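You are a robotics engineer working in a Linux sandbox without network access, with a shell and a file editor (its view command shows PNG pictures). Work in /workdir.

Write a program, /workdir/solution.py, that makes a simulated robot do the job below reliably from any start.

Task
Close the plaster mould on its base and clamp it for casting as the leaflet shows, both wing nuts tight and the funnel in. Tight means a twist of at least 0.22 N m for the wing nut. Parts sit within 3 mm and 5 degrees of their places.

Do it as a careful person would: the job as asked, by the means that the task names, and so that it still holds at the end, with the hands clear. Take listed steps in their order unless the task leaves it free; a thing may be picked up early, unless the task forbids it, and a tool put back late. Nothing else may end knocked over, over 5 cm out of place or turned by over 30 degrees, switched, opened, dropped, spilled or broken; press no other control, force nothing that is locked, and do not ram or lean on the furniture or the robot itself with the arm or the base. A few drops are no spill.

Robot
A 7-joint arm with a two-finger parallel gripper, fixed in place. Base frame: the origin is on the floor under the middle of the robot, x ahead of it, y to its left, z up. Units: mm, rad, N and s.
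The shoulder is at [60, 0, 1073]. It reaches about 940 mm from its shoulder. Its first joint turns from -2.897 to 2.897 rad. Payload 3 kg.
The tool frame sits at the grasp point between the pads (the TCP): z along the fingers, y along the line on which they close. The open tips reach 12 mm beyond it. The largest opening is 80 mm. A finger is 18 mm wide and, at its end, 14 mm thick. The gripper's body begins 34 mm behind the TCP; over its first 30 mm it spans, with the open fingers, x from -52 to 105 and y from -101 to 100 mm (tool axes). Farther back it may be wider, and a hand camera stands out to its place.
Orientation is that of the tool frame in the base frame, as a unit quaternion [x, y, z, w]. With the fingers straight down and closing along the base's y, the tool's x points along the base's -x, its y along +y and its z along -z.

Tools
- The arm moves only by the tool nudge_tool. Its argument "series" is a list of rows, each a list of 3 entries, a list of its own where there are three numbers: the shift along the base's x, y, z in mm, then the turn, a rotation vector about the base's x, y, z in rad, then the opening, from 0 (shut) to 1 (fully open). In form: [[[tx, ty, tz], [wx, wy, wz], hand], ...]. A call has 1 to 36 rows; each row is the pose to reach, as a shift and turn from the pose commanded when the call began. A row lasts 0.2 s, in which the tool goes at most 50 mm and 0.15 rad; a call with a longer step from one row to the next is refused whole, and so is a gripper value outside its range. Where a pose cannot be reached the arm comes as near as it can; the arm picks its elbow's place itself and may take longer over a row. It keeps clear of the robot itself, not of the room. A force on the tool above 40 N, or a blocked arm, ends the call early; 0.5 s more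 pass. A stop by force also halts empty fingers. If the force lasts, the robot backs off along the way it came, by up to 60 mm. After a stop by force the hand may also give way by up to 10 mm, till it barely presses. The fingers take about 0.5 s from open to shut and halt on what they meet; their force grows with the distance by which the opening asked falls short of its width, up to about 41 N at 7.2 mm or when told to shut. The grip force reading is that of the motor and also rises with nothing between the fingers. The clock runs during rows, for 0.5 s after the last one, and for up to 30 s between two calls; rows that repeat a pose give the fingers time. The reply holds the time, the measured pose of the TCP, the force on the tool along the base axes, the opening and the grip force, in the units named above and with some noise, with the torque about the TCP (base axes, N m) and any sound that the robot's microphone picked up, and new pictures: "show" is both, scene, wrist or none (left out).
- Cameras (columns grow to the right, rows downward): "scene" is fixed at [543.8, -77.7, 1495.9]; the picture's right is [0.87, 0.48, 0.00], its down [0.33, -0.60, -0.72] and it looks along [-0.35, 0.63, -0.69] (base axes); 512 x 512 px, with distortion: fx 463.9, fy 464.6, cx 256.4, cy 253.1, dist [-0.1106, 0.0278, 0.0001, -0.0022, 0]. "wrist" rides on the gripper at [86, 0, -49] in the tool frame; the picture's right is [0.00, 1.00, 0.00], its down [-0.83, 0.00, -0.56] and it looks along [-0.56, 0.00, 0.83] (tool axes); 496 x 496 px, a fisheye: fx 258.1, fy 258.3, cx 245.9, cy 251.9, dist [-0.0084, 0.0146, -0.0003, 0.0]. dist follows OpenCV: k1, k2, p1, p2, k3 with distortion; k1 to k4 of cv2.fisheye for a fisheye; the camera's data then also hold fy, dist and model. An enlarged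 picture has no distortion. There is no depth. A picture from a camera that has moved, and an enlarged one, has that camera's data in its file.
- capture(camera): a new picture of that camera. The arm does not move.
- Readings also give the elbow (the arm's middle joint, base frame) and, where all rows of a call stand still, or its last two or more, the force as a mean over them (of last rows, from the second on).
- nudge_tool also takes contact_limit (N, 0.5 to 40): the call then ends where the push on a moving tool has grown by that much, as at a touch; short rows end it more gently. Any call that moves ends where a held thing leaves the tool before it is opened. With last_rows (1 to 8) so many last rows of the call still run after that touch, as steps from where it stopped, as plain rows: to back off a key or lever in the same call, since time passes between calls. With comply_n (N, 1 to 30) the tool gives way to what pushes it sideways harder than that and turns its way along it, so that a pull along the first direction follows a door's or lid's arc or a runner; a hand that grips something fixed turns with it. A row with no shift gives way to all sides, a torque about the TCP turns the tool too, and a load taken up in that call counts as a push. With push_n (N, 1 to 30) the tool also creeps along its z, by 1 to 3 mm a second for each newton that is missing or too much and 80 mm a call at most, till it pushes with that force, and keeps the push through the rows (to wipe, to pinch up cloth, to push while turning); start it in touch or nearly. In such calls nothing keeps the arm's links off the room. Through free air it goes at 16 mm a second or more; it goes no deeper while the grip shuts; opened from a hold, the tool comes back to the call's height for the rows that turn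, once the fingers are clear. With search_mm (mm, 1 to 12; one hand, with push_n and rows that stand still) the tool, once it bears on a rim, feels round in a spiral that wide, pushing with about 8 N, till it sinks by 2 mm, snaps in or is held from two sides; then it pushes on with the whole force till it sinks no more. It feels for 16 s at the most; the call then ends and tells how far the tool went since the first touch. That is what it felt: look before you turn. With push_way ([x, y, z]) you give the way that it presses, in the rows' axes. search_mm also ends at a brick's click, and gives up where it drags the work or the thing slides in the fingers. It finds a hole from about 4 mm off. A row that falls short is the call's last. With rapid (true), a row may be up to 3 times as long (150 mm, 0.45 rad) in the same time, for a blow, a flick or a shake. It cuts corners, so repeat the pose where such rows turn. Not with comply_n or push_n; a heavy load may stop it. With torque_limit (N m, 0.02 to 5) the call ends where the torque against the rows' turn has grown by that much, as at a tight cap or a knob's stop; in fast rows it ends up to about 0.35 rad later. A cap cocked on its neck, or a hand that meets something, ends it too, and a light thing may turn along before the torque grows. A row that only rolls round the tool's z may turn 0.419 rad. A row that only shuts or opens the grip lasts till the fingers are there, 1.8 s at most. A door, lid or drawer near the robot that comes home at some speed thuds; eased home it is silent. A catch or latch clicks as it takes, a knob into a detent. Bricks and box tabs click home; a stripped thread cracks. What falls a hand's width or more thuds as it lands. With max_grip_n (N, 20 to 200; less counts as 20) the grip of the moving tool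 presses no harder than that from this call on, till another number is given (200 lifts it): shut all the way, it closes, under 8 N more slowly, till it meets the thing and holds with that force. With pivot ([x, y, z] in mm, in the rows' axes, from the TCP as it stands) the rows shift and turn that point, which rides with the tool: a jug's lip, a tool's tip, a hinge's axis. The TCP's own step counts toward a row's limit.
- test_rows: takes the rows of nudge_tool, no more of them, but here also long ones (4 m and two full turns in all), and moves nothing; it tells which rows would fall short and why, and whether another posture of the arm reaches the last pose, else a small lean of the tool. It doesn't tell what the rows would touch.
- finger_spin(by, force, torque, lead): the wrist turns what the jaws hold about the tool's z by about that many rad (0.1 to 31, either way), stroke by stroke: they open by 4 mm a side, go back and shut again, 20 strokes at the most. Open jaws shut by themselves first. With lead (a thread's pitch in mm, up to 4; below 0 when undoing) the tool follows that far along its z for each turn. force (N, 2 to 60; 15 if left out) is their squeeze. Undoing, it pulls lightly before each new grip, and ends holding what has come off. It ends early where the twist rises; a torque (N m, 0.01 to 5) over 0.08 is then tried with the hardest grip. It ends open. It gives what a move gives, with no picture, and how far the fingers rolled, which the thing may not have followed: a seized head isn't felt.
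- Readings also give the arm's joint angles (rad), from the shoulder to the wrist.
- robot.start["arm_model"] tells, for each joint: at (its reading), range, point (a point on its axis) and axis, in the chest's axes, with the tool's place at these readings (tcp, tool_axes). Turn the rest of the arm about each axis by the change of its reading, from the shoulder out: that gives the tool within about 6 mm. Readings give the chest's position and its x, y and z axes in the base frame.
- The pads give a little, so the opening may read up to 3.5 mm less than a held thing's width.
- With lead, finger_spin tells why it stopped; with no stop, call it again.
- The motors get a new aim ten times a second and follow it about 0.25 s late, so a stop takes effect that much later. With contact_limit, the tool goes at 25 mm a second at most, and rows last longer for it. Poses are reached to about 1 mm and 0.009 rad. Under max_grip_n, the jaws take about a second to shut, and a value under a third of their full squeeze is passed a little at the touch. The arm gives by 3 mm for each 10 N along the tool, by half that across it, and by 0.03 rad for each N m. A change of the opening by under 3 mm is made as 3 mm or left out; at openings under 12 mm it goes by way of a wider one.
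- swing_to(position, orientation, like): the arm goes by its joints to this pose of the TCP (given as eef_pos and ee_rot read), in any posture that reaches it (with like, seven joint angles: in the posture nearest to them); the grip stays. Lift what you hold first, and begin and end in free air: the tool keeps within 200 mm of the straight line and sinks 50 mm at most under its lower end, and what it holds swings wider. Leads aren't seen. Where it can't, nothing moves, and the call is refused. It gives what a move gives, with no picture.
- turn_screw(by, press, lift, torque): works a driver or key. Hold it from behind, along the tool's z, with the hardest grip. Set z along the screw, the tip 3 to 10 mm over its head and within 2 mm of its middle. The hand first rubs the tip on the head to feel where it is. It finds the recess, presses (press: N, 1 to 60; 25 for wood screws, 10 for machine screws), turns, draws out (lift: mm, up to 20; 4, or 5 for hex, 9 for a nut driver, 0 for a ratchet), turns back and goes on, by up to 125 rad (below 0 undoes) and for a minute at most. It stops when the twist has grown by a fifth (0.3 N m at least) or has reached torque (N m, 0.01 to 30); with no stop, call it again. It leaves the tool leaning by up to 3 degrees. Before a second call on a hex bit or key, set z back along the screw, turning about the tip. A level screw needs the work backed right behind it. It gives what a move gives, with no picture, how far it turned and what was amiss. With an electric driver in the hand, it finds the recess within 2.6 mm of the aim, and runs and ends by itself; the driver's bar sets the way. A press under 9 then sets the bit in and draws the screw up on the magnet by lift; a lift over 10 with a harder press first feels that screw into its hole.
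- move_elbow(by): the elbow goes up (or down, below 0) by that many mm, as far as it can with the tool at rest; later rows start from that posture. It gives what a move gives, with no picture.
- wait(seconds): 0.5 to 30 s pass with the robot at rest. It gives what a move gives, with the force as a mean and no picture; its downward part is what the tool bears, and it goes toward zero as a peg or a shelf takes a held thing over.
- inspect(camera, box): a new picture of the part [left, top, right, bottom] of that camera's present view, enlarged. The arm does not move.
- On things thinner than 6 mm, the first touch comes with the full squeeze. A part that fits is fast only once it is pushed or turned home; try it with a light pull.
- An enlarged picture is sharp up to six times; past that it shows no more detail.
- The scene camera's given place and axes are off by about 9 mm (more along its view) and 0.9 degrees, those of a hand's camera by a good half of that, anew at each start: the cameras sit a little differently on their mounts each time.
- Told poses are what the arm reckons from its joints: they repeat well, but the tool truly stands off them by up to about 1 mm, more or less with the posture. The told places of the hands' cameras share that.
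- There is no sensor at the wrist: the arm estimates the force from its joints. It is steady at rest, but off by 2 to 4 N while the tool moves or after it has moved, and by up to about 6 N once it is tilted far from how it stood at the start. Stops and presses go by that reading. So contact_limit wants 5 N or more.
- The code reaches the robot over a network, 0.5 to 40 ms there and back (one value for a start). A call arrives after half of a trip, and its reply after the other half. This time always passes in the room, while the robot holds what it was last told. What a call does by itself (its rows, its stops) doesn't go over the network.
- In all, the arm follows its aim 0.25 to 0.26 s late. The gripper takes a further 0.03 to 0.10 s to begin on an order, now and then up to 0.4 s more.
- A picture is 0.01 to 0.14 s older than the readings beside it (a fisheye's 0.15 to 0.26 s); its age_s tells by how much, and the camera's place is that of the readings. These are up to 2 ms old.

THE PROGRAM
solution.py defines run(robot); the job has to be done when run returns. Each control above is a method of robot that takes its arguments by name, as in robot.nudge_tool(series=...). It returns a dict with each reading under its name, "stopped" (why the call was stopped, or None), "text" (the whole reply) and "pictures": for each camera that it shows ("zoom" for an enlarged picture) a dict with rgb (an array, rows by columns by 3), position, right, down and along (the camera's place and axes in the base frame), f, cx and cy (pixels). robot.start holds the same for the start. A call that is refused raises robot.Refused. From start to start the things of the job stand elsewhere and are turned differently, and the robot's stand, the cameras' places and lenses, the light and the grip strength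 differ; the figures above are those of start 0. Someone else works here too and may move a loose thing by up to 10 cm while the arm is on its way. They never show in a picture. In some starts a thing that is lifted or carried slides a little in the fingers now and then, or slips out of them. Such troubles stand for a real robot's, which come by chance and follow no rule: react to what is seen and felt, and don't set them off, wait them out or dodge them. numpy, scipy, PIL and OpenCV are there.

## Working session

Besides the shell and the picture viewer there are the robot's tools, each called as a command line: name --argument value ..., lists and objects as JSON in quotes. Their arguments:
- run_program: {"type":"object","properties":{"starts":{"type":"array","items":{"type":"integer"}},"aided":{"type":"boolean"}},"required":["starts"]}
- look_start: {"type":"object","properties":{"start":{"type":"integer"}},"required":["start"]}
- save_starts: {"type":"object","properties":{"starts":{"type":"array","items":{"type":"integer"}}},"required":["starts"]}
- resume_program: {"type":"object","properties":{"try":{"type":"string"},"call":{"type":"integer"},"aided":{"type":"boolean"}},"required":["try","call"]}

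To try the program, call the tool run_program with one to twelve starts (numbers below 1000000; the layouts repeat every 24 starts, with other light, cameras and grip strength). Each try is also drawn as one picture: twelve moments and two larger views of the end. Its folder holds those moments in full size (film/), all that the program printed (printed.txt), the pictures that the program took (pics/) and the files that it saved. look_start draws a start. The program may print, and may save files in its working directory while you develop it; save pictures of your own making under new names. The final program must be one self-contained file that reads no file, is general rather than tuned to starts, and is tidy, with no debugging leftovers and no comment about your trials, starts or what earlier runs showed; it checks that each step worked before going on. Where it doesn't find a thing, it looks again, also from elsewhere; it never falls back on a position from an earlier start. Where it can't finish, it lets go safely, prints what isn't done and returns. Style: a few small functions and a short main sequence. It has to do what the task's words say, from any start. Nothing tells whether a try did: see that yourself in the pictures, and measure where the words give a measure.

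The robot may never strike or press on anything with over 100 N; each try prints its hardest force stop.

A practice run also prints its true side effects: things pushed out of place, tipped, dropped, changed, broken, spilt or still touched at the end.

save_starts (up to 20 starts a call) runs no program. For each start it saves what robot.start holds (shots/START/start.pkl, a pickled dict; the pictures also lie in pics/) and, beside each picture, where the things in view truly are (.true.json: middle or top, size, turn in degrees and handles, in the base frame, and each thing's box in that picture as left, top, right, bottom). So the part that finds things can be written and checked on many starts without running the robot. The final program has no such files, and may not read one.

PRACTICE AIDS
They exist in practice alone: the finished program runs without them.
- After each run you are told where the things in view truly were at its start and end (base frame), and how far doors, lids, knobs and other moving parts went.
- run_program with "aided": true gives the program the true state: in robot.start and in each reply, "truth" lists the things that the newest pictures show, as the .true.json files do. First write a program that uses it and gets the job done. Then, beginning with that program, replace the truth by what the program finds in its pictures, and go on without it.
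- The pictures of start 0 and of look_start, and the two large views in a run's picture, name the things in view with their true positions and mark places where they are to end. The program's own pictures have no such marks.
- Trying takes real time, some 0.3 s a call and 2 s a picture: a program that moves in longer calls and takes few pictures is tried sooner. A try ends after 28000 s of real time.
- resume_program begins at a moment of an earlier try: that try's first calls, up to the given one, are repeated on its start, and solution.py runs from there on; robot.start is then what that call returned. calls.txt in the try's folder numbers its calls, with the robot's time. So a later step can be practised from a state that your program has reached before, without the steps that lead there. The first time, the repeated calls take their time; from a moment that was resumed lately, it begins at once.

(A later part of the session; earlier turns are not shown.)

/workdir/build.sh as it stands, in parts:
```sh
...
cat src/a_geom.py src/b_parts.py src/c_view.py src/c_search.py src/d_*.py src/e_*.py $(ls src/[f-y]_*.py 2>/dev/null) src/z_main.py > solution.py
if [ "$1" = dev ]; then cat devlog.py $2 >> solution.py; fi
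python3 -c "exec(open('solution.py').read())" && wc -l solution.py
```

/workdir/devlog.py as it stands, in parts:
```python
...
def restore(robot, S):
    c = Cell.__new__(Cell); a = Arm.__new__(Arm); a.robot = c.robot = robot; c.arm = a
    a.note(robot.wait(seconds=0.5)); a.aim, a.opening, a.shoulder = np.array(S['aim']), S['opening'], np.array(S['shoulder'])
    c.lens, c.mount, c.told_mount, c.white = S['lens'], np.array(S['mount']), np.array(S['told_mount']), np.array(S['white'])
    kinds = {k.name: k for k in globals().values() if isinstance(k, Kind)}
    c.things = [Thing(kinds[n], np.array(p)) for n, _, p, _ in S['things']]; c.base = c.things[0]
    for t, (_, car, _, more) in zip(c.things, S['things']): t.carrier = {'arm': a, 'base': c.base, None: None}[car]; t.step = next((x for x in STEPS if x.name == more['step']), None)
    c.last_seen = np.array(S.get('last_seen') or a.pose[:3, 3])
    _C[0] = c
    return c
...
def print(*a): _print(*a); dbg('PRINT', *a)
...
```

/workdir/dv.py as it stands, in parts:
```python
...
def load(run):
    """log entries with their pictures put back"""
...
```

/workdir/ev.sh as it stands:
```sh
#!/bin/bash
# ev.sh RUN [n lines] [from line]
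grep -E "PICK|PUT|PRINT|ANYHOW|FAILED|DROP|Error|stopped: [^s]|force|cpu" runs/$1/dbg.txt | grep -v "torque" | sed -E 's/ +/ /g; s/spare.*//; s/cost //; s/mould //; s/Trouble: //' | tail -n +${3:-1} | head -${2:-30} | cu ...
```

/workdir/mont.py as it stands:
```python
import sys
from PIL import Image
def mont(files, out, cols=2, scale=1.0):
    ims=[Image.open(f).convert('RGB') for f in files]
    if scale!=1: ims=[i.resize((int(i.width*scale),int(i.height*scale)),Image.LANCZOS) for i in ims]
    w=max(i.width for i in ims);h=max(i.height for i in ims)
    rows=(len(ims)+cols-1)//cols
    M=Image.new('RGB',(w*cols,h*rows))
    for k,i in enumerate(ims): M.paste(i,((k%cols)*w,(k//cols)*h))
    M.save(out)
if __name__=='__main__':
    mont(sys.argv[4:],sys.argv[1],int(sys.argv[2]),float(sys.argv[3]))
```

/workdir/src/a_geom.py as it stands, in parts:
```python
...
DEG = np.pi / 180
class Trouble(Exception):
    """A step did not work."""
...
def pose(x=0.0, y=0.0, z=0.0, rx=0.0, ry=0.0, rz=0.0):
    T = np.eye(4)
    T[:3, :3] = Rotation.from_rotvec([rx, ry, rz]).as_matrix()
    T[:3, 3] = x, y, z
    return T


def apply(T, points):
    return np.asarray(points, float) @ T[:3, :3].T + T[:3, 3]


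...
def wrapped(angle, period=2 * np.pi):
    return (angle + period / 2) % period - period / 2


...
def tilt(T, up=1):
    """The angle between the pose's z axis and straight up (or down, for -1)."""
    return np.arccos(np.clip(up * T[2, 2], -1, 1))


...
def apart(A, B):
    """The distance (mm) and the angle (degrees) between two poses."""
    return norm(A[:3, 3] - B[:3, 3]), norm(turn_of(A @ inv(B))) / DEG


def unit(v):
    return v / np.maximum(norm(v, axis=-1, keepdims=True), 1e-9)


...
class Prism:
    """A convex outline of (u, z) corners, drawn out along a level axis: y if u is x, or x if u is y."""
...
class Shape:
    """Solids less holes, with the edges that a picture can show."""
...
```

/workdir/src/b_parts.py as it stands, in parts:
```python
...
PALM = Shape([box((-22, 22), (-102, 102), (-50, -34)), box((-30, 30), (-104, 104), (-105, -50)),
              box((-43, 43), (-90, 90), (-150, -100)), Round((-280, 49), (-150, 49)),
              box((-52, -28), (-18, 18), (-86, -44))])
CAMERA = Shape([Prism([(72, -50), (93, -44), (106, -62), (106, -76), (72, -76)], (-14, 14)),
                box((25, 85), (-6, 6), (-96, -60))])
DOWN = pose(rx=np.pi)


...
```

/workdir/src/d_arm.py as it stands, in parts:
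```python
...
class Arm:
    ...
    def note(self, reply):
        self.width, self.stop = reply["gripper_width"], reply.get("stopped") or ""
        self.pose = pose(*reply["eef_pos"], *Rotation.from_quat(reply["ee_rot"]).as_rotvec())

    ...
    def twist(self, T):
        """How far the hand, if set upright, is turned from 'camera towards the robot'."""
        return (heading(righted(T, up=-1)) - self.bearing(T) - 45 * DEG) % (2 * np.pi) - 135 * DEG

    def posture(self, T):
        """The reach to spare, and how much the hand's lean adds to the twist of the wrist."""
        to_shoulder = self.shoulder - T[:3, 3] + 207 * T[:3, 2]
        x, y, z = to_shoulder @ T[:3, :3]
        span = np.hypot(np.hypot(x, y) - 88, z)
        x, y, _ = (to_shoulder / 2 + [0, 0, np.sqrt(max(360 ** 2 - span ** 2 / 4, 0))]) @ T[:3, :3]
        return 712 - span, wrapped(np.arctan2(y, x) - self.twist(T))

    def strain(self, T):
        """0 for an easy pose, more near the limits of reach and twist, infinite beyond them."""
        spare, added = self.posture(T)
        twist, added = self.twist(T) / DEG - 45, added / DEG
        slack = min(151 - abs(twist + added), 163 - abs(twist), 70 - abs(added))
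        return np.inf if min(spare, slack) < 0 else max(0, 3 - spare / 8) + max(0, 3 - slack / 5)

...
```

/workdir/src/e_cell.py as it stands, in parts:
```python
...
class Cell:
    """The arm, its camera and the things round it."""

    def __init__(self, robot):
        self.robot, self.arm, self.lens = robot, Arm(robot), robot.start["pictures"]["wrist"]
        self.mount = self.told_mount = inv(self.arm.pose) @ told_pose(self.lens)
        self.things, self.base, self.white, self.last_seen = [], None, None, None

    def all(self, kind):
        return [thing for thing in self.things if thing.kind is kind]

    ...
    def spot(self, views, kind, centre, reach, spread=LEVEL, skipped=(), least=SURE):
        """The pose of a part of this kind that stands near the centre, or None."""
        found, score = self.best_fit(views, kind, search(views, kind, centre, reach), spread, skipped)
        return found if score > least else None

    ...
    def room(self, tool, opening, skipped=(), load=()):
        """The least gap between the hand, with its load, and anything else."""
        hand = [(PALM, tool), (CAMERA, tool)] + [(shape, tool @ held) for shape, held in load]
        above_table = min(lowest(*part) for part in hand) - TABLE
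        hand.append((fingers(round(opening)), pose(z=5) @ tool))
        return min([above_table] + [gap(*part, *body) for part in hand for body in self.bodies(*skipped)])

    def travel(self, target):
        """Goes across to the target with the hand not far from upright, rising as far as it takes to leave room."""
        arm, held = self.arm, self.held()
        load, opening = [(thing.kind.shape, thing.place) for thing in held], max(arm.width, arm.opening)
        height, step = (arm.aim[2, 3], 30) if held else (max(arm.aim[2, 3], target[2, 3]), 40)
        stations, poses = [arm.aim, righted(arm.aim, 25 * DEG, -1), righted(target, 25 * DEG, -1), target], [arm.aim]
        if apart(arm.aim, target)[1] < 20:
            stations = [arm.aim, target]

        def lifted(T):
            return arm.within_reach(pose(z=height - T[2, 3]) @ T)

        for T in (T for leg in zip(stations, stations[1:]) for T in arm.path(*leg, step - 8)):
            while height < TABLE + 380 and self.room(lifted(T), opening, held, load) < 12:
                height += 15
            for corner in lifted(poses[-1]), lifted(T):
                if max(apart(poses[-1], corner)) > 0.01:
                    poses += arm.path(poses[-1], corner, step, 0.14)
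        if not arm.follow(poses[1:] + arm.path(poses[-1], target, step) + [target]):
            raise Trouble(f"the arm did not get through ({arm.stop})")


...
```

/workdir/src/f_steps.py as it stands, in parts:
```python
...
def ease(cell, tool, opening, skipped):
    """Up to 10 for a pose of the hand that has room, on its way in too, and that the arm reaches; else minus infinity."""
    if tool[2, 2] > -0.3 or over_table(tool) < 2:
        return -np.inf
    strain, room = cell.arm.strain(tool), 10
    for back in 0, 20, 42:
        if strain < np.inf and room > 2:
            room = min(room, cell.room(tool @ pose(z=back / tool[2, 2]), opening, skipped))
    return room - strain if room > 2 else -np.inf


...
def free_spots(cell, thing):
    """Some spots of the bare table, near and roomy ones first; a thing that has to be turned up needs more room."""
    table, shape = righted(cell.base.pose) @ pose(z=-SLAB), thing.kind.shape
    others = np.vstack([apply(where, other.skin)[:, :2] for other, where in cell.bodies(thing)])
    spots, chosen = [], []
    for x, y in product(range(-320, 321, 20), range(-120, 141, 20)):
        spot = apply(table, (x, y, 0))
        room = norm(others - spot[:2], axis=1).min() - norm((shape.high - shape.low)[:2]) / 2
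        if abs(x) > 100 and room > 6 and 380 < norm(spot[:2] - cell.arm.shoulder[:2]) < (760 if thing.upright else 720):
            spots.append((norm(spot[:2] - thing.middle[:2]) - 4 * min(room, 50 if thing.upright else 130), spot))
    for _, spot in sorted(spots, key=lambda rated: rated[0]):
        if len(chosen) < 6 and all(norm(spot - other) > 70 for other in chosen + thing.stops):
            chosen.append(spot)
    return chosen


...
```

```bash
cd /workdir && ./ev.sh 027_start32 40 && ls runs/027_start32 | head -20 && grep -n "" runs/027_start32/dbg.txt | sed -n 1,30p | cut -c1-170; cat calls.py seg.sh shots.sh
```

```text
[210] PICK yoke 0.0 lean 0 w 16 [200.1 21. 26.2] yaw 22.3 tilt 0.1 room 30 
[228] PICK yoke 1.2 lean 0 w 9 [191.6 94.2 -4.2] yaw 28.2 tilt 5.3 room 29 
[235] PUT yoke [320.7 91.1 -2.9] yaw -167.8 tilt 89.7 tool [324.4 39.8 3. ] yaw 28.2 tilt 5.3 room 30
[236] PRINT the part slipped out of the fingers.
[252] ANYHOW yoke 3 reach 44 score 0.81 next 0.58 [331. 97.5 -11.3] yaw -151.9 tilt 89.2 11s | true off [-0.3 0.1 -1.8] tilt 90
[252] PICK yoke 2.3 lean 0 w 9 [337.9 48. -1.2] yaw -152.3 tilt 24.8 room 17 
[259] PUT yoke [316.3 80.2 -9.7] yaw -2.3 tilt 9.0 tool [313.3 127.3 8.4] yaw -2.3 tilt 55.4 room 8
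[260] PRINT the part slipped out of the fingers.
[275] ANYHOW yoke 3 reach 44 score 0.80 next 0.48 [284.5 111.3 -10.2] yaw 126.0 tilt 90.2 11s | true off [-0. 0.6 -1. ] tilt 90
[275] PICK yoke 2.3 lean 0 w 9 [235.6 101.3 -1. ] yaw -98.4 tilt 25.2 room 16 
[282] PUT yoke [297.1 82.3 -9.7] yaw -38.5 tilt 9.0 tool [263.9 48.7 8.3] yaw -38.5 tilt 56.0 room 7
[283] stopped: fell short []
[283] PRINT the arm did not get through (the arm fell short).
[285] stopped: fell short []
[285] PUT yoke [283.4 93.3 -10.7] yaw -38.6 tilt 65.0 tool [263.5 49. 3.6] yaw -38.6 tilt 0.0 room 30
[306] ANYHOW yoke 3 reach 44 score 0.78 next 0.49 [273.4 100.3 -10.2] yaw 138.1 tilt 89.2 11s | true off [-0.4 0.5 -0.7] tilt 90
[306] PICK yoke 2.3 lean 0 w 9 [258.8 52.5 -1.1] yaw -36.9 tilt 24.7 room 17 
[313] PUT yoke [297.1 82.2 -9.7] yaw 143.1 tilt 9.0 tool [264.9 47.6 8.3] yaw -36.9 tilt 55.4 room 8
[314] PRINT the arm did not get through (stopped in row 13: the arm was blocked; the commanded pose is now the measured one).
[316] PUT yoke [294. 84.5 -15.3] yaw 142.7 tilt 18.7 tool [264.1 48.2 3.4] yaw -37.1 tilt 45.8 room 14
[317] PRINT the arm did not get through (stopped in row 5: the arm was blocked; the commanded pose is now the measured one).
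[317] PRINT 6 left
[317] cpu 84
calls.txt
dbg.txt
dbg_212_000.jpg
dbg_213_001.jpg
dbg_220_002.jpg
dbg_228_003.jpg
dbg_230_004.jpg
dbg_231_005.jpg
dbg_252_006.jpg
dbg_254_007.jpg
dbg_255_008.jpg
dbg_275_009.jpg
dbg_277_010.jpg
dbg_278_011.jpg
dbg_288_012.jpg
dbg_306_013.jpg
dbg_308_014.jpg
dbg_309_015.jpg
film
film.png
1:[210] PICK yoke cost 0.0 lean 0 w 16 [200.1  21.   26.2] yaw 22.3 tilt 0.1 room 30 spare 185 twist 116
2:[212] fit yoke 1 0.92 [168.9   7.7 -21.3] yaw -67.8 tilt 0.1 
3:[213] fit yoke 1 0.95 [169.4   8.6 -20.8] yaw 112.2 tilt 0.1 
4:[220] grasp yoke [-0.8  0.  -0.4] [-0.   0.1 -0.1] 0.90 w 15.4 
5:[220] measure base  0.75 by [ 0.2 -0.5 -1.3] [0.  0.1 0.2]  
6:[222] lower True [ 0.5  0.6 -0.4] [-0.8, -2.4, 0.3]
7:[228] measure base  0.77 by [-0.3  0.1 -0.5] [ 0.  0. -0.]  
8:[228] measure yoke  0.86 by [-0.3  0.1  0.2] [-0.  -0.   0.1] [41.3  0.5 72.2] yaw -179.9 tilt 0.1 
9:[228] PICK yoke cost 1.2 lean 0 w 9 [191.6  94.2  -4.2] yaw 28.2 tilt 5.3 room 29 spare 99 twist 121
10:[230] fit yoke 1 0.80 [187.7 145.  -11.4] yaw -164.1 tilt 89.7 
11:[231] fit yoke 1 0.80 [187.9 145.8 -10.3] yaw -170.1 tilt 89.7 
12:[235] PUT yoke [320.7  91.1  -2.9] yaw -167.8 tilt 89.7 tool [324.4  39.8   3. ] yaw 28.2 tilt 5.3 room 30
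13:[236]    stopped: stopped in row 9: the held thing left the tool; the commanded pose is  F [-0.9, -2.2, -1.0] Mz -0.06 [619.1, 330.5, 788.1]
14:[236] PRINT Trouble: the part slipped out of the fingers.
15:[252] ANYHOW yoke 3 reach 44 score 0.81 next 0.58 [331.   97.5 -11.3] yaw -151.9 tilt 89.2 11s | true off [-0.3  0.1 -1.8] tilt 90
16:[252] PICK yoke cost 2.3 lean 0 w 9 [337.9  48.   -1.2] yaw -152.3 tilt 24.8 room 17 spare 174 twist -47
17:[254] fit yoke 1 0.88 [330.4  96.3 -10.6] yaw -151.2 tilt 89.2 
18:[255] fit yoke 1 0.90 [330.8  96.7 -10.2] yaw -152.2 tilt 89.2 
19:[259] PUT yoke [316.3  80.2  -9.7] yaw -2.3 tilt 9.0 tool [313.3 127.3   8.4] yaw -2.3 tilt 55.4 room 8
20:[260]    stopped: stopped in row 14: the held thing left the tool; the commanded pose is F [0.2, -2.2, -0.6] Mz -0.11 [652.6, 362.6, 785.0]
21:[260] PRINT Trouble: the part slipped out of the fingers.
22:[275] ANYHOW yoke 3 reach 44 score 0.80 next 0.48 [284.5 111.3 -10.2] yaw 126.0 tilt 90.2 11s | true off [-0.   0.6 -1. ] tilt 90
23:[275] PICK yoke cost 2.3 lean 0 w 9 [235.6 101.3  -1. ] yaw -98.4 tilt 25.2 room 16 spare 163 twist -2
24:[277] fit yoke 1 0.91 [284.6 111.1  -9.9] yaw 117.5 tilt 90.2 
25:[278] fit yoke 1 0.92 [284.3 111.5  -9.8] yaw 119.8 tilt 90.2 
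26:[282] PUT yoke [297.1  82.3  -9.7] yaw -38.5 tilt 9.0 tool [263.9  48.7   8.3] yaw -38.5 tilt 56.0 room 7
27:[283]    stopped: fell short []
28:[283] PRINT Trouble: the arm did not get through (the arm fell short).
29:[285]    stopped: fell short []
30:[285] PUT yoke [283.4  93.3 -10.7] yaw -38.6 tilt 65.0 tool [263.5  49.    3.6] yaw -38.6 tilt 0.0 room 30
"""calls.py RUN from to name"""
import sys,pickle
L=pickle.load(open(f'/workdir/runs/{sys.argv[1]}/log.pkl','rb')); off=int(sys.argv[5]) if len(sys.argv)>5 else 0
for i in range(int(sys.argv[2]),min(int(sys.argv[3])+1,len(L)+off)):
    n,k,r=L[i-off]
    if n=='nudge_tool': print(i,len(k['series']),r['eef_pos'],'w',r['gripper_width'],r['gripper_force'],'F',r['ft_force'],(r['stopped'] or '')[8:40],[(*[int(c) for c in t['centre']],int(t['yaw']),t['tilt']) for t in r.get('truth') or [] if any(w in t['name'] for w in sys.argv[4].split(','))])
#!/bin/bash
# seg.sh RUN from to
awk -v a=$2 -v b=$3 'match($0,/^\[[0-9]+\]/){n=substr($0,2,RLENGTH-2)+0; if(n>=a&&n<=b)print substr($0,1,150)}' /workdir/runs/$1/dbg.txt
#!/bin/bash
# shots.sh RUN from to cols scale
cd /workdir; python3 mont.py v/a.png ${4:-4} ${5:-0.75} $(ls runs/$1/dbg_*.jpg | awk -F'dbg_' -v a=$2 -v b=$3 '{n=substr($2,1,3)+0; if(n>=a&&n<=b)print}')
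```

```bash
cd /workdir && python3 - <<'E'
import pickle,numpy as np
L=pickle.load(open('runs/027_start32/log.pkl','rb'))
for i in list(range(232,238))+list(range(256,262))+list(range(279,286))+list(range(310,318)):
    n,k,r=L[i-209]
    s=k.get('series')
    print(i,n,len(s) if s else '', r['eef_pos'],'w',r['gripper_width'],r['gripper_force'],'F',r['ft_force'],'M',r['moment'],(r['stopped'] or '')[8:40], 'q',r['joint angles'] if i in(283,314,317) else '')
print(L[236-209][2]['text'])
print(L[283-209][2]['text'])
print([ (np.round(a,0).tolist(),np.round(b,2).tolist()) for a,b,c in L[236-209][1]['series']])
E
ls runs/027_start32/film
```

```text
232 nudge_tool 4 [565.1, 461.4, 784.1] w 23.0 0.0 F [0.1, -0.3, 0.9] M [0.08, 0.18, 0.06]  q 
233 nudge_tool 7 [562.6, 462.3, 763.4] w 23.0 0.1 F [0.7, -0.7, -0.4] M [0.11, 0.16, -0.17]  q 
234 nudge_tool 3 [562.6, 462.3, 763.4] w 8.3 40.6 F [0.7, -0.7, -0.5] M [0.12, 0.16, -0.18]  q 
235 nudge_tool 6 [562.9, 462.3, 783.4] w 8.3 40.8 F [-0.2, -1.4, -3.1] M [0.0, 0.07, -0.12]  q 
236 nudge_tool 9 [619.1, 330.5, 788.1] w 0.0 30.3 F [-0.9, -2.2, -1.0] M [0.08, 0.1, -0.06] in row 9: the held thing left th q 
237 nudge_tool 3 [619.1, 330.5, 788.1] w 0.0 29.6 F [-0.9, -2.2, -1.0] M [0.08, 0.1, -0.05]  q 
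256 nudge_tool 4 [624.6, 328.5, 784.1] w 23.0 0.1 F [0.0, -1.3, -0.8] M [0.26, 0.22, -0.05]  q 
257 nudge_tool 7 [633.1, 326.7, 764.7] w 23.0 0.0 F [0.7, -1.5, -1.0] M [0.13, 0.13, -0.11]  q 
258 nudge_tool 3 [633.1, 326.7, 764.7] w 8.3 40.8 F [0.6, -1.5, -1.0] M [0.12, 0.12, -0.11]  q 
259 nudge_tool 6 [632.9, 327.1, 785.0] w 8.3 41.2 F [0.7, -1.3, -2.0] M [0.11, 0.22, -0.02]  q 
260 nudge_tool 34 [652.6, 362.6, 785.0] w 0.0 29.7 F [0.2, -2.2, -0.6] M [0.17, 0.14, -0.11] in row 14: the held thing left t q 
261 nudge_tool 3 [652.6, 362.6, 785.1] w 0.0 30.1 F [0.5, -1.9, -0.3] M [0.12, 0.19, -0.12]  q 
279 nudge_tool 4 [591.4, 431.3, 784.9] w 23.4 0.1 F [1.2, -2.1, 0.2] M [0.35, 0.3, 0.09]  q 
280 nudge_tool 7 [599.2, 435.9, 765.3] w 23.4 0.0 F [-0.5, -2.2, -0.8] M [0.12, 0.23, -0.12]  q 
281 nudge_tool 3 [599.2, 435.9, 765.6] w 8.3 41.0 F [0.4, -1.9, 0.0] M [0.22, 0.41, -0.01]  q 
282 nudge_tool 6 [598.8, 435.4, 785.4] w 8.3 41.0 F [1.5, -3.2, -2.1] M [0.17, 0.18, 0.01]  q 
283 nudge_tool 23 [585.2, 379.7, 801.3] w 8.3 41.4 F [-0.8, -2.2, -1.5] M [0.17, 0.14, -0.1]  q [0.723, 1.138, 0.195, 1.063, -0.833, 1.737, -0.599]
284 nudge_tool 3 [585.2, 379.8, 801.1] w 8.3 41.4 F [-0.7, -2.2, -1.5] M [0.17, 0.14, -0.1]  q 
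285 nudge_tool 10 [581.3, 378.6, 833.8] w 8.3 41.0 F [0.4, -2.1, -3.2] M [0.16, 0.32, -0.25]  q 
310 nudge_tool 4 [582.4, 374.1, 784.2] w 23.0 0.0 F [-0.1, -1.5, -1.3] M [-0.14, 0.09, 0.06]  q 
311 nudge_tool 7 [581.3, 383.7, 766.3] w 23.0 0.0 F [0.6, -1.3, -0.6] M [-0.07, 0.19, 0.0]  q 
312 nudge_tool 3 [581.3, 383.7, 766.4] w 8.3 40.6 F [0.6, -1.3, -0.5] M [-0.08, 0.19, 0.0]  q 
313 nudge_tool 6 [581.7, 383.6, 786.3] w 8.3 40.8 F [0.9, -1.6, -3.0] M [0.26, 0.1, -0.15]  q 
314 nudge_tool 15 [584.5, 376.8, 790.5] w 8.3 41.0 F [0.1, -0.9, -1.4] M [0.07, 0.35, -0.12] in row 13: the arm was blocked;  q [0.677, 1.012, 0.176, 1.271, -0.744, 1.503, -0.597]
315 nudge_tool 3 [585.1, 376.4, 790.9] w 8.3 40.6 F [-0.4, -1.8, -1.6] M [0.1, 0.32, -0.03]  q 
316 nudge_tool 10 [584.7, 376.4, 830.9] w 8.3 40.5 F [0.2, -0.8, -2.2] M [0.23, 0.39, -0.23]  q 
317 nudge_tool 5 [582.1, 377.0, 791.5] w 8.3 41.2 F [-1.1, -3.1, -0.9] M [0.4, 0.07, -0.09] in row 5: the arm was blocked; t q [0.679, 1.004, 0.173, 1.285, -0.738, 1.496, -0.586]
time: 485.1
eef_pos: [619.1, 330.5, 788.1]
ee_rot: [0.989, -0.142, -0.047, -0.007]
ft_force: [-0.9, -2.2, -1.0]
moment: [0.08, 0.1, -0.06]
gripper_width: 0.0
gripper_force: 30.3
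joint angles: [0.033, 0.838, 0.543, 1.723, -0.475, 0.792, -2.065]
elbow: [341.0, 51.8, 1232.2]
joints allow a turn about the tool's z of: [4.887, -1.745]
chest position: [-0.1, -0.2, 1073.0]
chest axes: [[1.0, 0.0, 0.0], [0.0, 1.0, 0.0], [0.0, 0.0, 1.0]]
stopped in row 9: the held thing left the tool; the commanded pose is now the measured one
time: 636.6
eef_pos: [585.2, 379.7, 801.3]
ee_rot: [0.66, -0.589, 0.351, 0.307]
ft_force: [-0.8, -2.2, -1.5]
moment: [0.17, 0.14, -0.1]
gripper_width: 8.3
gripper_force: 41.4
joint angles: [0.723, 1.138, 0.195, 1.063, -0.833, 1.737, -0.599]
elbow: [290.1, 224.0, 1132.0]
joints allow a turn about the tool's z of: [2.793, -3.142]
the forearm leant on something, up to 30 N
chest position: [-0.2, -0.6, 1073.0]
chest axes: [[1.0, 0.0, 0.0001], [0.0, 1.0, 0.0004], [-0.0001, -0.0004, 1.0]]
[([8.0, -19.0, 0.0], [0.0, 0.0, 0.0]), ([16.0, -38.0, 0.0], [0.0, 0.0, 0.0]), ([24.0, -57.0, 0.0], [0.0, 0.0, 0.0]), ([32.0, -76.0, 0.0], [0.0, 0.0, 0.0]), ([40.0, -95.0, 0.0], [0.0, 0.0, 0.0]), ([48.0, -114.0, 0.0], [0.0, 0.0, 0.0]), ([56.0, -132.0, 0.0], [0.0, 0.0, 0.0]), ([56.0, -132.0, 4.0], [0.0, 0.0, 0.0]), ([56.0, -132.0, 4.0], [0.0, 0.0, 0.0])]
00_0s.png
01_28s.png
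02_69s.png
03_91s.png
04_128s.png
05_160s.png
06_232s.png
07_292s.png
08_365s.png
09_457s.png
10_590s.png
11_726s.png
```

View /workdir/runs/027_start32/film.png

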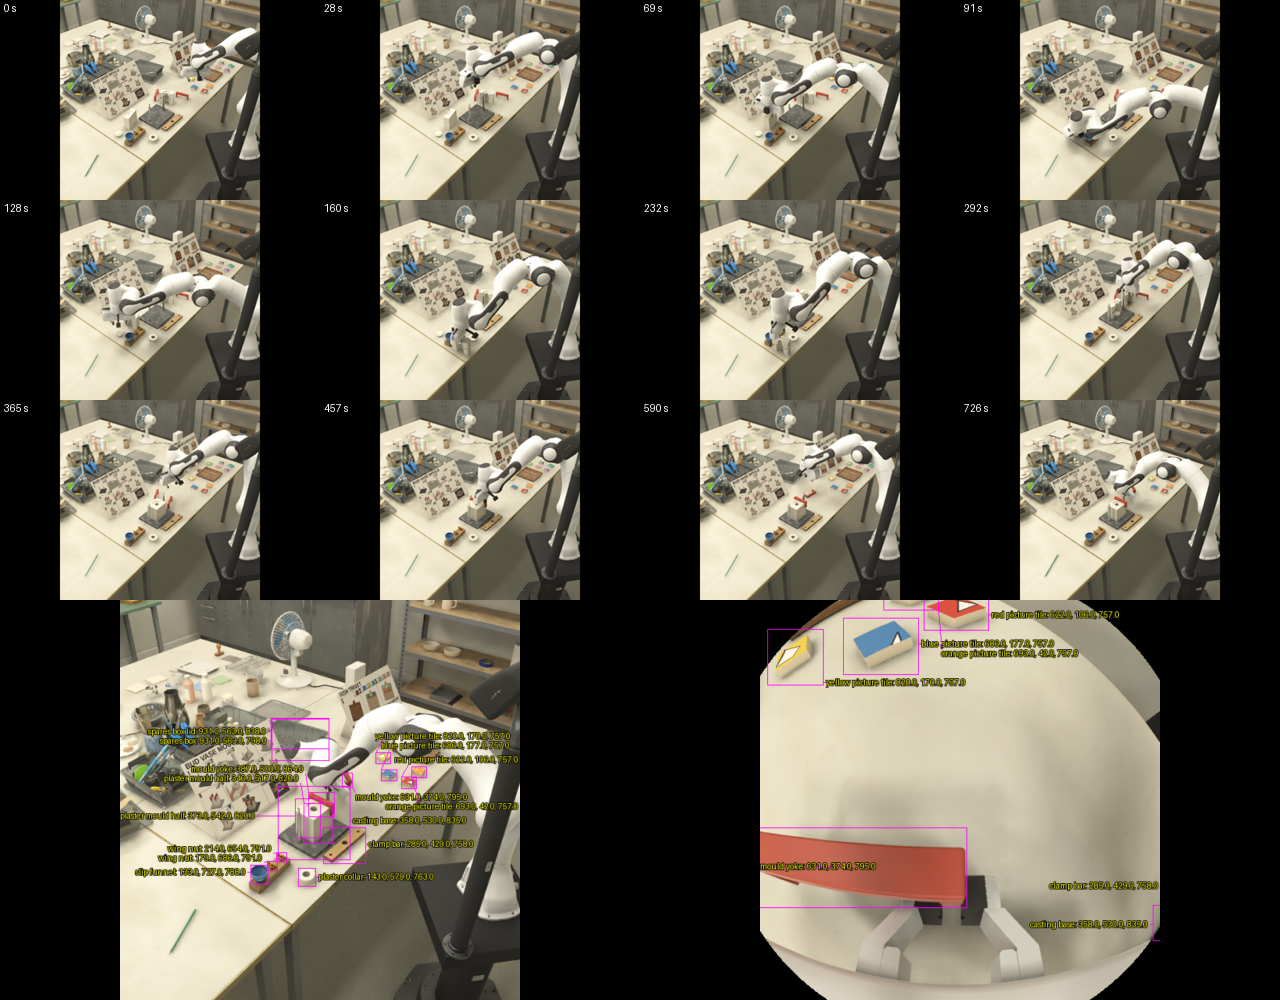

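```bash
cd /workdir && cat off.py && python3 - <<'E'
import pickle,numpy as np,glob
exec(open('src/a_geom.py').read()+open('src/b_parts.py').read()+open('src/c_view.py').read()+open('src/d_arm.py').read())
np.set_printoptions(precision=1,suppress=True)
L=pickle.load(open('runs/027_start32/log.pkl','rb'))
S=pickle.load(open('runs/027_start32/states.pkl','rb'))
L0=pickle.load(open('runs/026_start32/log.pkl','rb'))
M=L0[0][2]['arm_model']; print({k:v for k,v in M.items()})
def fk(q,chest):
    T=np.eye(4); P=[]
    for at,p,a,qi in zip(M['at'],M['point'],M['axis'],q):
        P.append(apply(T,p)+chest); T=T@pose(*p,*np.multiply(a,qi-at))@pose(*-np.array(p,float))
    return np.array(P),apply(T,M['tcp'])+chest
class R: start=L0[0][2]
arm=Arm(R)
for i in (282,283,285,313,314,316,317):
    r=L[i-209][2]; P,t=fk(r['joint angles'],np.array(r['chest position'])); arm.note(r); T=arm.pose
    B=np.array(S[i]['things'][0][2])
    print(i,'tcp',t-T[:3,3],'elbow',r['elbow'],'in tool',apply(inv(T),P[3:]).round(0).tolist(),'in base',apply(inv(B),P[4:]).round(0).tolist(), [l for l in r['text'].split('\n') if 'lean' in l])
E
```

```text
"""offline cell from a saved state"""
import pickle, types, sys
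src = ''.join(open(f'/workdir/src/{f}').read() for f in sorted(__import__('os').listdir('/workdir/src')) if f.endswith('.py'))
exec(src)
np.set_printoptions(precision=1, suppress=True, linewidth=160)
def offline(run, call):
    S = pickle.load(open(f'/workdir/runs/{run}/states.pkl', 'rb'))[call]
    c = Cell.__new__(Cell); a = Arm.__new__(Arm); a.robot = c.robot = None; c.arm = a
    a.aim = a.pose = np.array(S['aim']); a.opening = a.width = S['opening']; a.shoulder = np.array(S['shoulder'])
    c.lens, c.mount, c.told_mount, c.white = S['lens'], np.array(S['mount']), np.array(S['told_mount']), np.array(S['white'])
    kinds = {k.name: k for k in globals().values() if isinstance(k, Kind)}
    c.things = [Thing(kinds[n], np.array(p)) for n, _, p, _ in S['things']]; c.base = c.things[0]
    for t, (_, car, _, more) in zip(c.things, S['things']): t.carrier = {'arm': a, 'base': c.base, None: None}[car]; t.step = next((x for x in STEPS if x.name == more['step']), None)
    return c
def rel(cell, T):
    D = inv(cell.base.pose) @ T
    return f'{D[:3, 3]} yaw {heading(D) / DEG:.1f} tilt {np.degrees(tilt(D)):.1f}'
{'at': [0.5784, -0.17575, 0.00175, 2.47208, 0.00017, 0.84614, 0.57997], 'range': [[-2.86234, 2.86234], [-1.72788, 1.72788], [-2.86234, 2.86234], [0.10472, 3.03687], [-2.86234, 2.86234], [-0.57596, 3.12414], [-3.64774, 2.07694]], 'point': [[60.0, 0.0, 0.0], [60.0, 0.0, 0.0], [13.7, -30.2, 311.1], [81.7, 14.3, 325.6], [367.8, 201.7, 132.5], [367.8, 201.7, 132.5], [441.4, 249.9, 25.5]], 'axis': [[0.0, 0.0, 1.0], [-0.5466, 0.8374, 0.0], [-0.1464, -0.0956, 0.9846], [-0.548, 0.8365, -0.0003], [0.626, 0.4099, -0.6635], [-0.5479, 0.8366, -0.0001], [-0.0006, -0.0005, -1.0]], 'slides': [False, False, False, False, False, False, False], 'tcp': [441.3, 249.8, -74.5], 'tool_axes':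 [[-1.0, 0.0001, 0.0006], [0.0001, 1.0, -0.0005], [-0.0006, -0.0005, -1.0]]}
282 tcp [ 0.6 -0.8 -0.2] elbow [295.0, 153.1, 1240.0] in tool [[182.0, -39.0, -586.0], [81.0, -36.0, -207.0], [81.0, -36.0, -207.0], [0.0, -1.0, -100.0]] in base [[250.0, -63.0, 172.0], [250.0, -63.0, 172.0], [231.0, 59.0, 109.0]] []
283 tcp [ 0.1 -0.4 -0.1] elbow [290.1, 224.0, 1132.0] in tool [[343.0, 309.0, -89.0], [72.0, 50.0, -207.0], [72.0, 50.0, -207.0], [-0.0, -0.0, -100.0]] in base [[132.0, 92.0, 210.0], [132.0, 92.0, 210.0], [201.0, 102.0, 90.0]] ['the forearm leant on something, up to 30 N']
285 tcp [0.5 0.1 1. ] elbow [286.1, 220.0, 1157.1] in tool [[337.0, 311.0, -80.0], [73.0, 50.0, -207.0], [73.0, 50.0, -207.0], [1.0, -0.0, -101.0]] in base [[129.0, 90.0, 243.0], [129.0, 90.0, 243.0], [199.0, 100.0, 124.0]] ['the forearm leant on something, up to 30 N']
313 tcp [ 0.4 -0.5 -0.3] elbow [353.0, 10.0, 1218.2] in tool [[122.0, 285.0, -531.0], [42.0, 77.0, -207.0], [42.0, 77.0, -207.0], [0.0, -0.0, -100.0]] in base [[316.0, -84.0, 189.0], [316.0, -84.0, 189.0], [295.0, 27.0, 110.0]] []
314 tcp [-0.1  0.1  0.6] elbow [293.0, 205.9, 1171.0] in tool [[362.0, 314.0, -173.0], [73.0, 50.0, -208.0], [73.0, 50.0, -208.0], [0.0, 0.0, -101.0]] in base [[159.0, 69.0, 220.0], [159.0, 69.0, 220.0], [210.0, 92.0, 94.0]] ['the forearm leant on something, up to 47 N']
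316 tcp [-0.4 -0.2 -0.3] elbow [287.0, 200.0, 1196.0] in tool [[354.0, 320.0, -158.0], [72.0, 51.0, -207.0], [72.0, 51.0, -207.0], [-0.0, 0.0, -100.0]] in base [[158.0, 68.0, 259.0], [158.0, 68.0, 259.0], [210.0, 92.0, 133.0]] []
317 tcp [-0.2 -0.5 -0.6] elbow [292.1, 206.1, 1173.9] in tool [[365.0, 310.0, -174.0], [73.0, 49.0, -206.0], [73.0, 49.0, -206.0], [-0.0, 0.0, -99.0]] in base [[159.0, 67.0, 221.0], [159.0, 67.0, 221.0], [209.0, 90.0, 94.0]] ['the forearm leant on something, up to 11 N']
```

```bash
cd /workdir && cat > t13.py <<'E'
import pickle,numpy as np,glob
exec(open('src/a_geom.py').read()+open('src/b_parts.py').read()+open('src/c_view.py').read()+open('src/d_arm.py').read())
np.set_printoptions(precision=1,suppress=True)
L0=pickle.load(open('runs/026_start32/log.pkl','rb'))
M=L0[0][2]['arm_model']
def fk(q,chest):
    T=np.eye(4); P=[];A=[]
    for at,p,a,qi in zip(M['at'],M['point'],M['axis'],q):
        P.append(apply(T,p)+chest); A.append(T[:3,:3]@a); T=T@pose(*p,*np.multiply(a,qi-at))@pose(*-np.array(p,float))
    return np.array(P),np.array(A)
class R: start=L0[0][2]
arm=Arm(R)
if __name__=='__main__':
  L=pickle.load(open('runs/027_start32/log.pkl','rb'))
  S=pickle.load(open('runs/027_start32/states.pkl','rb'))
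  for i in (283,314,317):
    r=L[i-209][2]; P,A=fk(r['joint angles'],np.array(r['chest position'])); arm.note(r); T=arm.pose
    B=np.array(S[i]['things'][0][2]); d=apply(B,(78,0,152))-P[4]
    u=unit(P[4]-T[:3,3]+207*T[:3,2])
    print(i,'stud along a6',d@A[5],'along forearm',d@-A[4],'third',d@np.cross(A[5],A[4]),' a6.(z x u)',A[5]@np.cross(T[:3,2],u))
  rows=[]
  for f in sorted(glob.glob('runs/02[0-7]*/log.pkl')):
    for n,k,r in pickle.load(open(f,'rb')):
        if n!='nudge_tool': continue
        P,A=fk(r['joint angles'],np.array(r['chest position'])); arm.note(r); T=arm.pose
        x,y,_=apply(inv(T),P[4]); est=arm.posture(T)[1]+arm.twist(T)
        rows.append((tilt(T,-1)/DEG,wrapped(np.arctan2(y,x)-est)/DEG,P[4][2]-750))
        if 'leant' in r['text']: print(f,[l for l in r['text'].split('\n') if 'leant' in l])
  rows=np.array(rows)
  for a,b in((0,5),(5,20),(20,30),(30,40),(40,60),(60,90)):
    m=(rows[:,0]>=a)&(rows[:,0]<b)
    if m.any(): print(a,b,m.sum(),np.percentile(rows[m,1],[0,5,50,95,100]),'minW',rows[m,2].min())
E
python3 t13.py
```

```text
283 stud along a6 109.86117141084404 along forearm 35.16257146529487 third 39.624160987014804  a6.(z x u) 1.0000419141416148
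314 stud along a6 122.80254912813945 along forearm 2.2291028310303522 third 31.536355223033315  a6.(z x u) 1.0000303308073482
317 stud along a6 121.43130990525151 along forearm -0.027437576196772707 third 31.39609975719769  a6.(z x u) 0.9999965201430583
runs/026_start51/log.pkl ['the forearm leant on something, up to 7 N']
runs/026_start51/log.pkl ['the forearm leant on something, up to 12 N']
runs/026_start51/log.pkl ['the forearm leant on something, up to 7 N']
runs/027_start32/log.pkl ['the forearm leant on something, up to 30 N']
runs/027_start32/log.pkl ['the forearm leant on something, up to 30 N']
runs/027_start32/log.pkl ['the forearm leant on something, up to 30 N']
runs/027_start32/log.pkl ['the forearm leant on something, up to 47 N']
runs/027_start32/log.pkl ['the forearm leant on something, up to 11 N']
0 5 4166 [-36.8 -32.3  -5.4  24.   39.7] minW 215.59509666066174
5 20 137 [-35.8 -24.2  -3.9   7.   32.6] minW 200.86191832186682
20 30 170 [-38.5 -33.4  15.2  94.5 103.6] minW 165.75369094667644
30 40 101 [-95.9 -83.9  12.5  25.1  64.5] minW 179.91073794636054
40 60 132 [-58.1 -24.1  18.2  22.6  29.4] minW 181.01899219165136
60 90 17 [-53.6 -52.2   7.    8.2   8.2] minW 136.8314419705581
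```

```bash
cd /workdir && cat > t14.py <<'E'
from t13 import *
L=pickle.load(open('runs/026_start51/log.pkl','rb')); S=pickle.load(open('runs/026_start51/states.pkl','rb'))
for i,(n,k,r) in enumerate(L):
    if 'leant' in r.get('text',''):
        P,A=fk(r['joint angles'],np.array(r['chest position'])); arm.note(r); T=arm.pose
        B=np.array(S[i]['things'][0][2])
        print(i,n,'tcp',apply(inv(B),T[:3,3]),'tilt',tilt(T,-1)/DEG,'W',apply(inv(B),P[4]),'bulge',apply(inv(B),P[4]+85*A[5]),r['stopped'])
        for x in (78,-78):
            d=apply(B,(x,0,152))-P[4]; print('   stud along a6 %.0f forearm %.0f third %.0f'%(d@A[5],d@-A[4],d@np.cross(A[5],A[4])))
E
python3 t14.py; grep -n "leant" -r runs/0*/printed.txt | head
```

```text
24 nudge_tool tcp [-92.7 168.   -1.5] tilt 12.016703503330012 W [-68.2  47.1 187.1] bulge [-146.2   15.1  176.5] None
   stud along a6 -112 forearm 50 third 99
   stud along a6 31 forearm 13 third 49
25 nudge_tool tcp [-92.3 167.9  -1. ] tilt 12.232386986262819 W [-68.1  45.6 185.4] bulge [-146.1   13.4  175. ] None
   stud along a6 -113 forearm 50 third 97
   stud along a6 30 forearm 13 third 47
26 nudge_tool tcp [-91.5 167.7  17.5] tilt 12.107738530262655 W [-66.5  46.1 205.3] bulge [-144.5   14.2  194.7] None
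   stud along a6 -109 forearm 39 third 112
   stud along a6 35 forearm 2 third 62
```

```bash
cd /workdir && python3 - <<'E'
import re
def sub(f,a,b):
    s=open(f).read(); assert s.count(a)==1,(f,a,s.count(a)); open(f,'w').write(s.replace(a,b))
sub('src/b_parts.py','''DOWN = pose(rx=np.pi)
''','''# The wrist's housing, with x towards the forearm; it is drawn wide, as the arm picks its elbow's place itself.
WRIST = Shape([Prism([(50, -162), (120, -162), (150, -190), (150, -250), (20, -250), (20, -190)], (-65, 135))])
DOWN = pose(rx=np.pi)
''')
sub('src/d_arm.py','''"""The reach to spare, and how much the hand's lean adds to the twist of the wrist."""''','''"""The reach to spare, and the side from which the forearm joins the wrist, as an angle about the tool's z."""''')
sub('src/d_arm.py','return 712 - span, wrapped(np.arctan2(y, x) - self.twist(T))','return 712 - span, np.arctan2(y, x)')
sub('src/d_arm.py','''        spare, added = self.posture(T)
        twist, added = self.twist(T) / DEG - 45, added / DEG
''','''        spare, forearm = self.posture(T)
        twist, added = self.twist(T) / DEG - 45, wrapped(forearm - self.twist(T)) / DEG
''')
sub('src/e_cell.py','''        hand = [(PALM, tool), (CAMERA, tool)] + [(shape, tool @ held) for shape, held in load]
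''','''        hand = [(PALM, tool), (CAMERA, tool), (WRIST, tool @ pose(rz=self.arm.posture(tool)[1]))]
        hand += [(shape, tool @ held) for shape, held in load]
''')
sub('src/e_cell.py','''            raise Trouble(f"the arm did not get through''','''            self.snags.append(target)
            raise Trouble(f"the arm did not get through''')
sub('src/e_cell.py','''        self.things, self.base, self.white, self.last_seen = [], None, None, None''','''        self.things, self.snags, self.base, self.white, self.last_seen = [], [], None, None, None''')
sub('src/e_cell.py','''    """The arm, its camera and the things round it."""''','''    """The arm, its camera and the things round it. Snags are poses that the hand could not get to."""''')
sub('src/f_steps.py','''    strain, room = cell.arm.strain(tool), 10
''','''    strain, room = cell.arm.strain(tool) + 9 * sum(np.less(apart(tool, T), (70, 25)).all() for T in cell.snags), 10
''')
sub('src/f_steps.py','''        if len(chosen) < 6 and all(norm(spot - other) > 70 for other in chosen + thing.stops):''','''        if len(chosen) < 6 and all(norm(spot[:2] - other[:2]) > 70 for other in chosen + shunned):''')
sub('src/f_steps.py','''    spots, chosen = [], []
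''','''    spots, chosen, shunned = [], [], thing.stops + [T[:3, 3] for T in cell.snags]
''')
sub('devlog.py',"    c.last_seen = np.array(S.get","    c.snags = []; c.last_seen = np.array(S.get")
sub('off.py',"c.arm = a\n","c.arm = a; c.snags = []\n")
E
cat t1.py; cat t3.py; cat mc.py
```

```text
from off import *
import time, off
def fake_pick(cell, thing, g):
    A = thing.pose @ g.start; print('   PICK', thing.kind.name, f'cost {g.cost:.1f} lean {apart(g.start, g.tool)[1]:.0f} w {g.width}', rel(cell, A @ DOWN), 'room %.0f' % cell.room(A, g.opening, [thing])); thing.grip = g; cell.last = thing; return True
def fake_put(cell, thing, goal):
    print('   PUT', rel(cell, goal), 'tool', rel(cell, goal @ thing.grip.tool @ DOWN)); thing.put(pose(z=TABLE - lowest(thing.kind.shape, righted(goal))) @ righted(goal) if tilt(goal) < (thing.kind.rocks + 1) * DEG else pose(z=TABLE - lowest(thing.kind.shape, goal)) @ goal)
class Done(Exception): pass
def fake_seat(cell, thing, step, place):
    thing.put(cell.base.pose @ (pose(z=-8) if step.kind is nut else np.eye(4)) @ place, cell.base); thing.step = step; raise Done
def fake_free(cell):
    thing = cell.last; sp = free_spots(cell, thing)[0]; thing.put(pose(*sp) @ stood(thing.kind.shape, thing.pose)); print('   PUT (fished)', rel(cell, thing.pose))
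off.free_hand = fake_free
off.pick_up, off.put_down, off.seat = fake_pick, fake_put, fake_seat
def dry(c, quiet=False):
    for _ in range(18):
        if not steps_left(c): return True
        step = steps_left(c)[0]; t = time.time()
        try: bring(c, [t for t in c.loose() if t.kind is step.kind], step)
        except Done: pass
        except Trouble as e: print('   TROUBLE', e); return False
        if time.time() - t > 8: print('   took %.0f' % (time.time() - t))
if __name__ == '__main__':
    for run in sys.argv[1:]:
        S = pickle.load(open(f'runs/{run}/states.pkl', 'rb')); call = min(k for k, s in S.items() if s and len(s['things']) == 13)
        print(run, call); dry(offline(run, call))
import t1, io, contextlib
from off import *
def upto(c, k):
    for _ in range(k + 8):
        step = steps_left(c)[0]
        if STEPS.index(step) >= k: return _
        try: bring(c, [t for t in c.loose() if t.kind is step.kind], step)
        except t1.Done: pass
def get(st): return offline(f'018_start{st}', min(k for k, s in pickle.load(open(f'runs/018_start{st}/states.pkl', 'rb')).items() if s and len(s['things']) == 13))
if __name__ == '__main__':
    G = pinches(yoke, (1, 0, 0)); print(len(G), sorted({(g.width, round(np.degrees(np.arccos(-g.tool[0, 2])))) for g in G}))
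    G = pinches(yoke, (-1, 0, 0)); print(len(G))
    c = get(6)
    try: upto(c, 3)
    except Trouble as e: print(e)
"""mc.py step-index... : planner coverage for fallen parts"""
import t1, off, io, contextlib, time, sys
from off import *
LY = {'wing nut': [pose(ry=19*DEG) @ pose(rx=np.pi/2), pose(ry=-19*DEG) @ pose(rx=np.pi/2), pose()],
      'yoke': [pose(ry=np.pi/2), pose(ry=np.pi/2), pose(ry=-np.pi/2), pose()], 'funnel': [pose(rx=np.pi), pose(rx=68*DEG), pose(rx=68*DEG)],
      'collar': [pose(), pose(rx=np.pi/2)], 'bar': [pose(), pose(rx=np.pi/2)], 'plug': [pose(), pose(rx=np.pi), pose(rx=np.pi/2)], 'mould half': [pose(), pose(rx=-np.pi/2)]}
def upto(c, k, k0=None):
    for _ in range(30):
        step = steps_left(c)[0] if steps_left(c) else None
        if step is None or STEPS.index(step) >= k: return True
        try: bring(c, [t for t in c.loose() if t.kind is step.kind], step)
        except t1.Done: pass
        except Trouble: return False
        if _ > (k + 9 if k0 is None else 5): return False
rng = np.random.default_rng(1); N = int(sys.argv[1])
for k in map(int, sys.argv[2:]):
    res = []; fished = 0
    for st in (0, 1, 3, 4, 5, 6, 7, 8, 9, 10):
        run = f'018_start{st}'; S = pickle.load(open(f'runs/{run}/states.pkl', 'rb')); call = min(k_ for k_, s in S.items() if s and len(s['things']) == 13)
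        c = offline(run, call)
        with contextlib.redirect_stdout(io.StringIO()): upto(c, k)
        if STEPS[k] not in steps_left(c) or len(steps_left(c)) > 10 - k + 1: print('  skip', st); continue
        snap = [(t.carrier, t.place, t.step) for t in c.things]; TH = list(c.things); step = STEPS[k]
        for n in range(N):
            c.things = list(TH)
            for t, s in zip(c.things, snap): t.carrier, t.place, t.step = s
            th = max((t for t in c.loose() if t.kind is step.kind), key=lambda t: plan(c, t)[0]); a, b = th.middle, (c.base.pose @ step.place)[:3, 3]
            while True:
                way = rng.integers(len(LY[th.kind.name])); p = a + rng.random() * (b - a) + rng.normal(0, 45, 3); L = stood(th.kind.shape, pose(rz=rng.random() * 6.28) @ LY[th.kind.name][way])
                q = apply(inv(c.base.pose), p); on = abs(q[0]) < 100 and abs(q[1]) < 85
                T = pose(p[0], p[1], TABLE + (SLAB - 1.7) * on) @ L
                if q[1] > -190 and all(gap(th.kind.shape, T, s, w) > 0 for s, w in c.bodies(th)): break
            th.put(T); out = io.StringIO(); t0 = time.time(); rs = rel(c, T); first = can_take(c, th); r = norm(T[:2, 3] - c.arm.shoulder[:2])
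            with contextlib.redirect_stdout(out): ok = upto(c, k + 1 + (k in (3, 7)), 1)
            res.append(ok); fished += 'fished' in out.getvalue()
            if not ok: print('  no', st, way, rs, f'r {r:.0f}', 'take', first, 'moves', out.getvalue().count('PUT'), f'{time.time() - t0:.0f}s', flush=True)
    print(STEPS[k].name, sum(res), 'of', len(res), 'fished', fished, flush=True)
```

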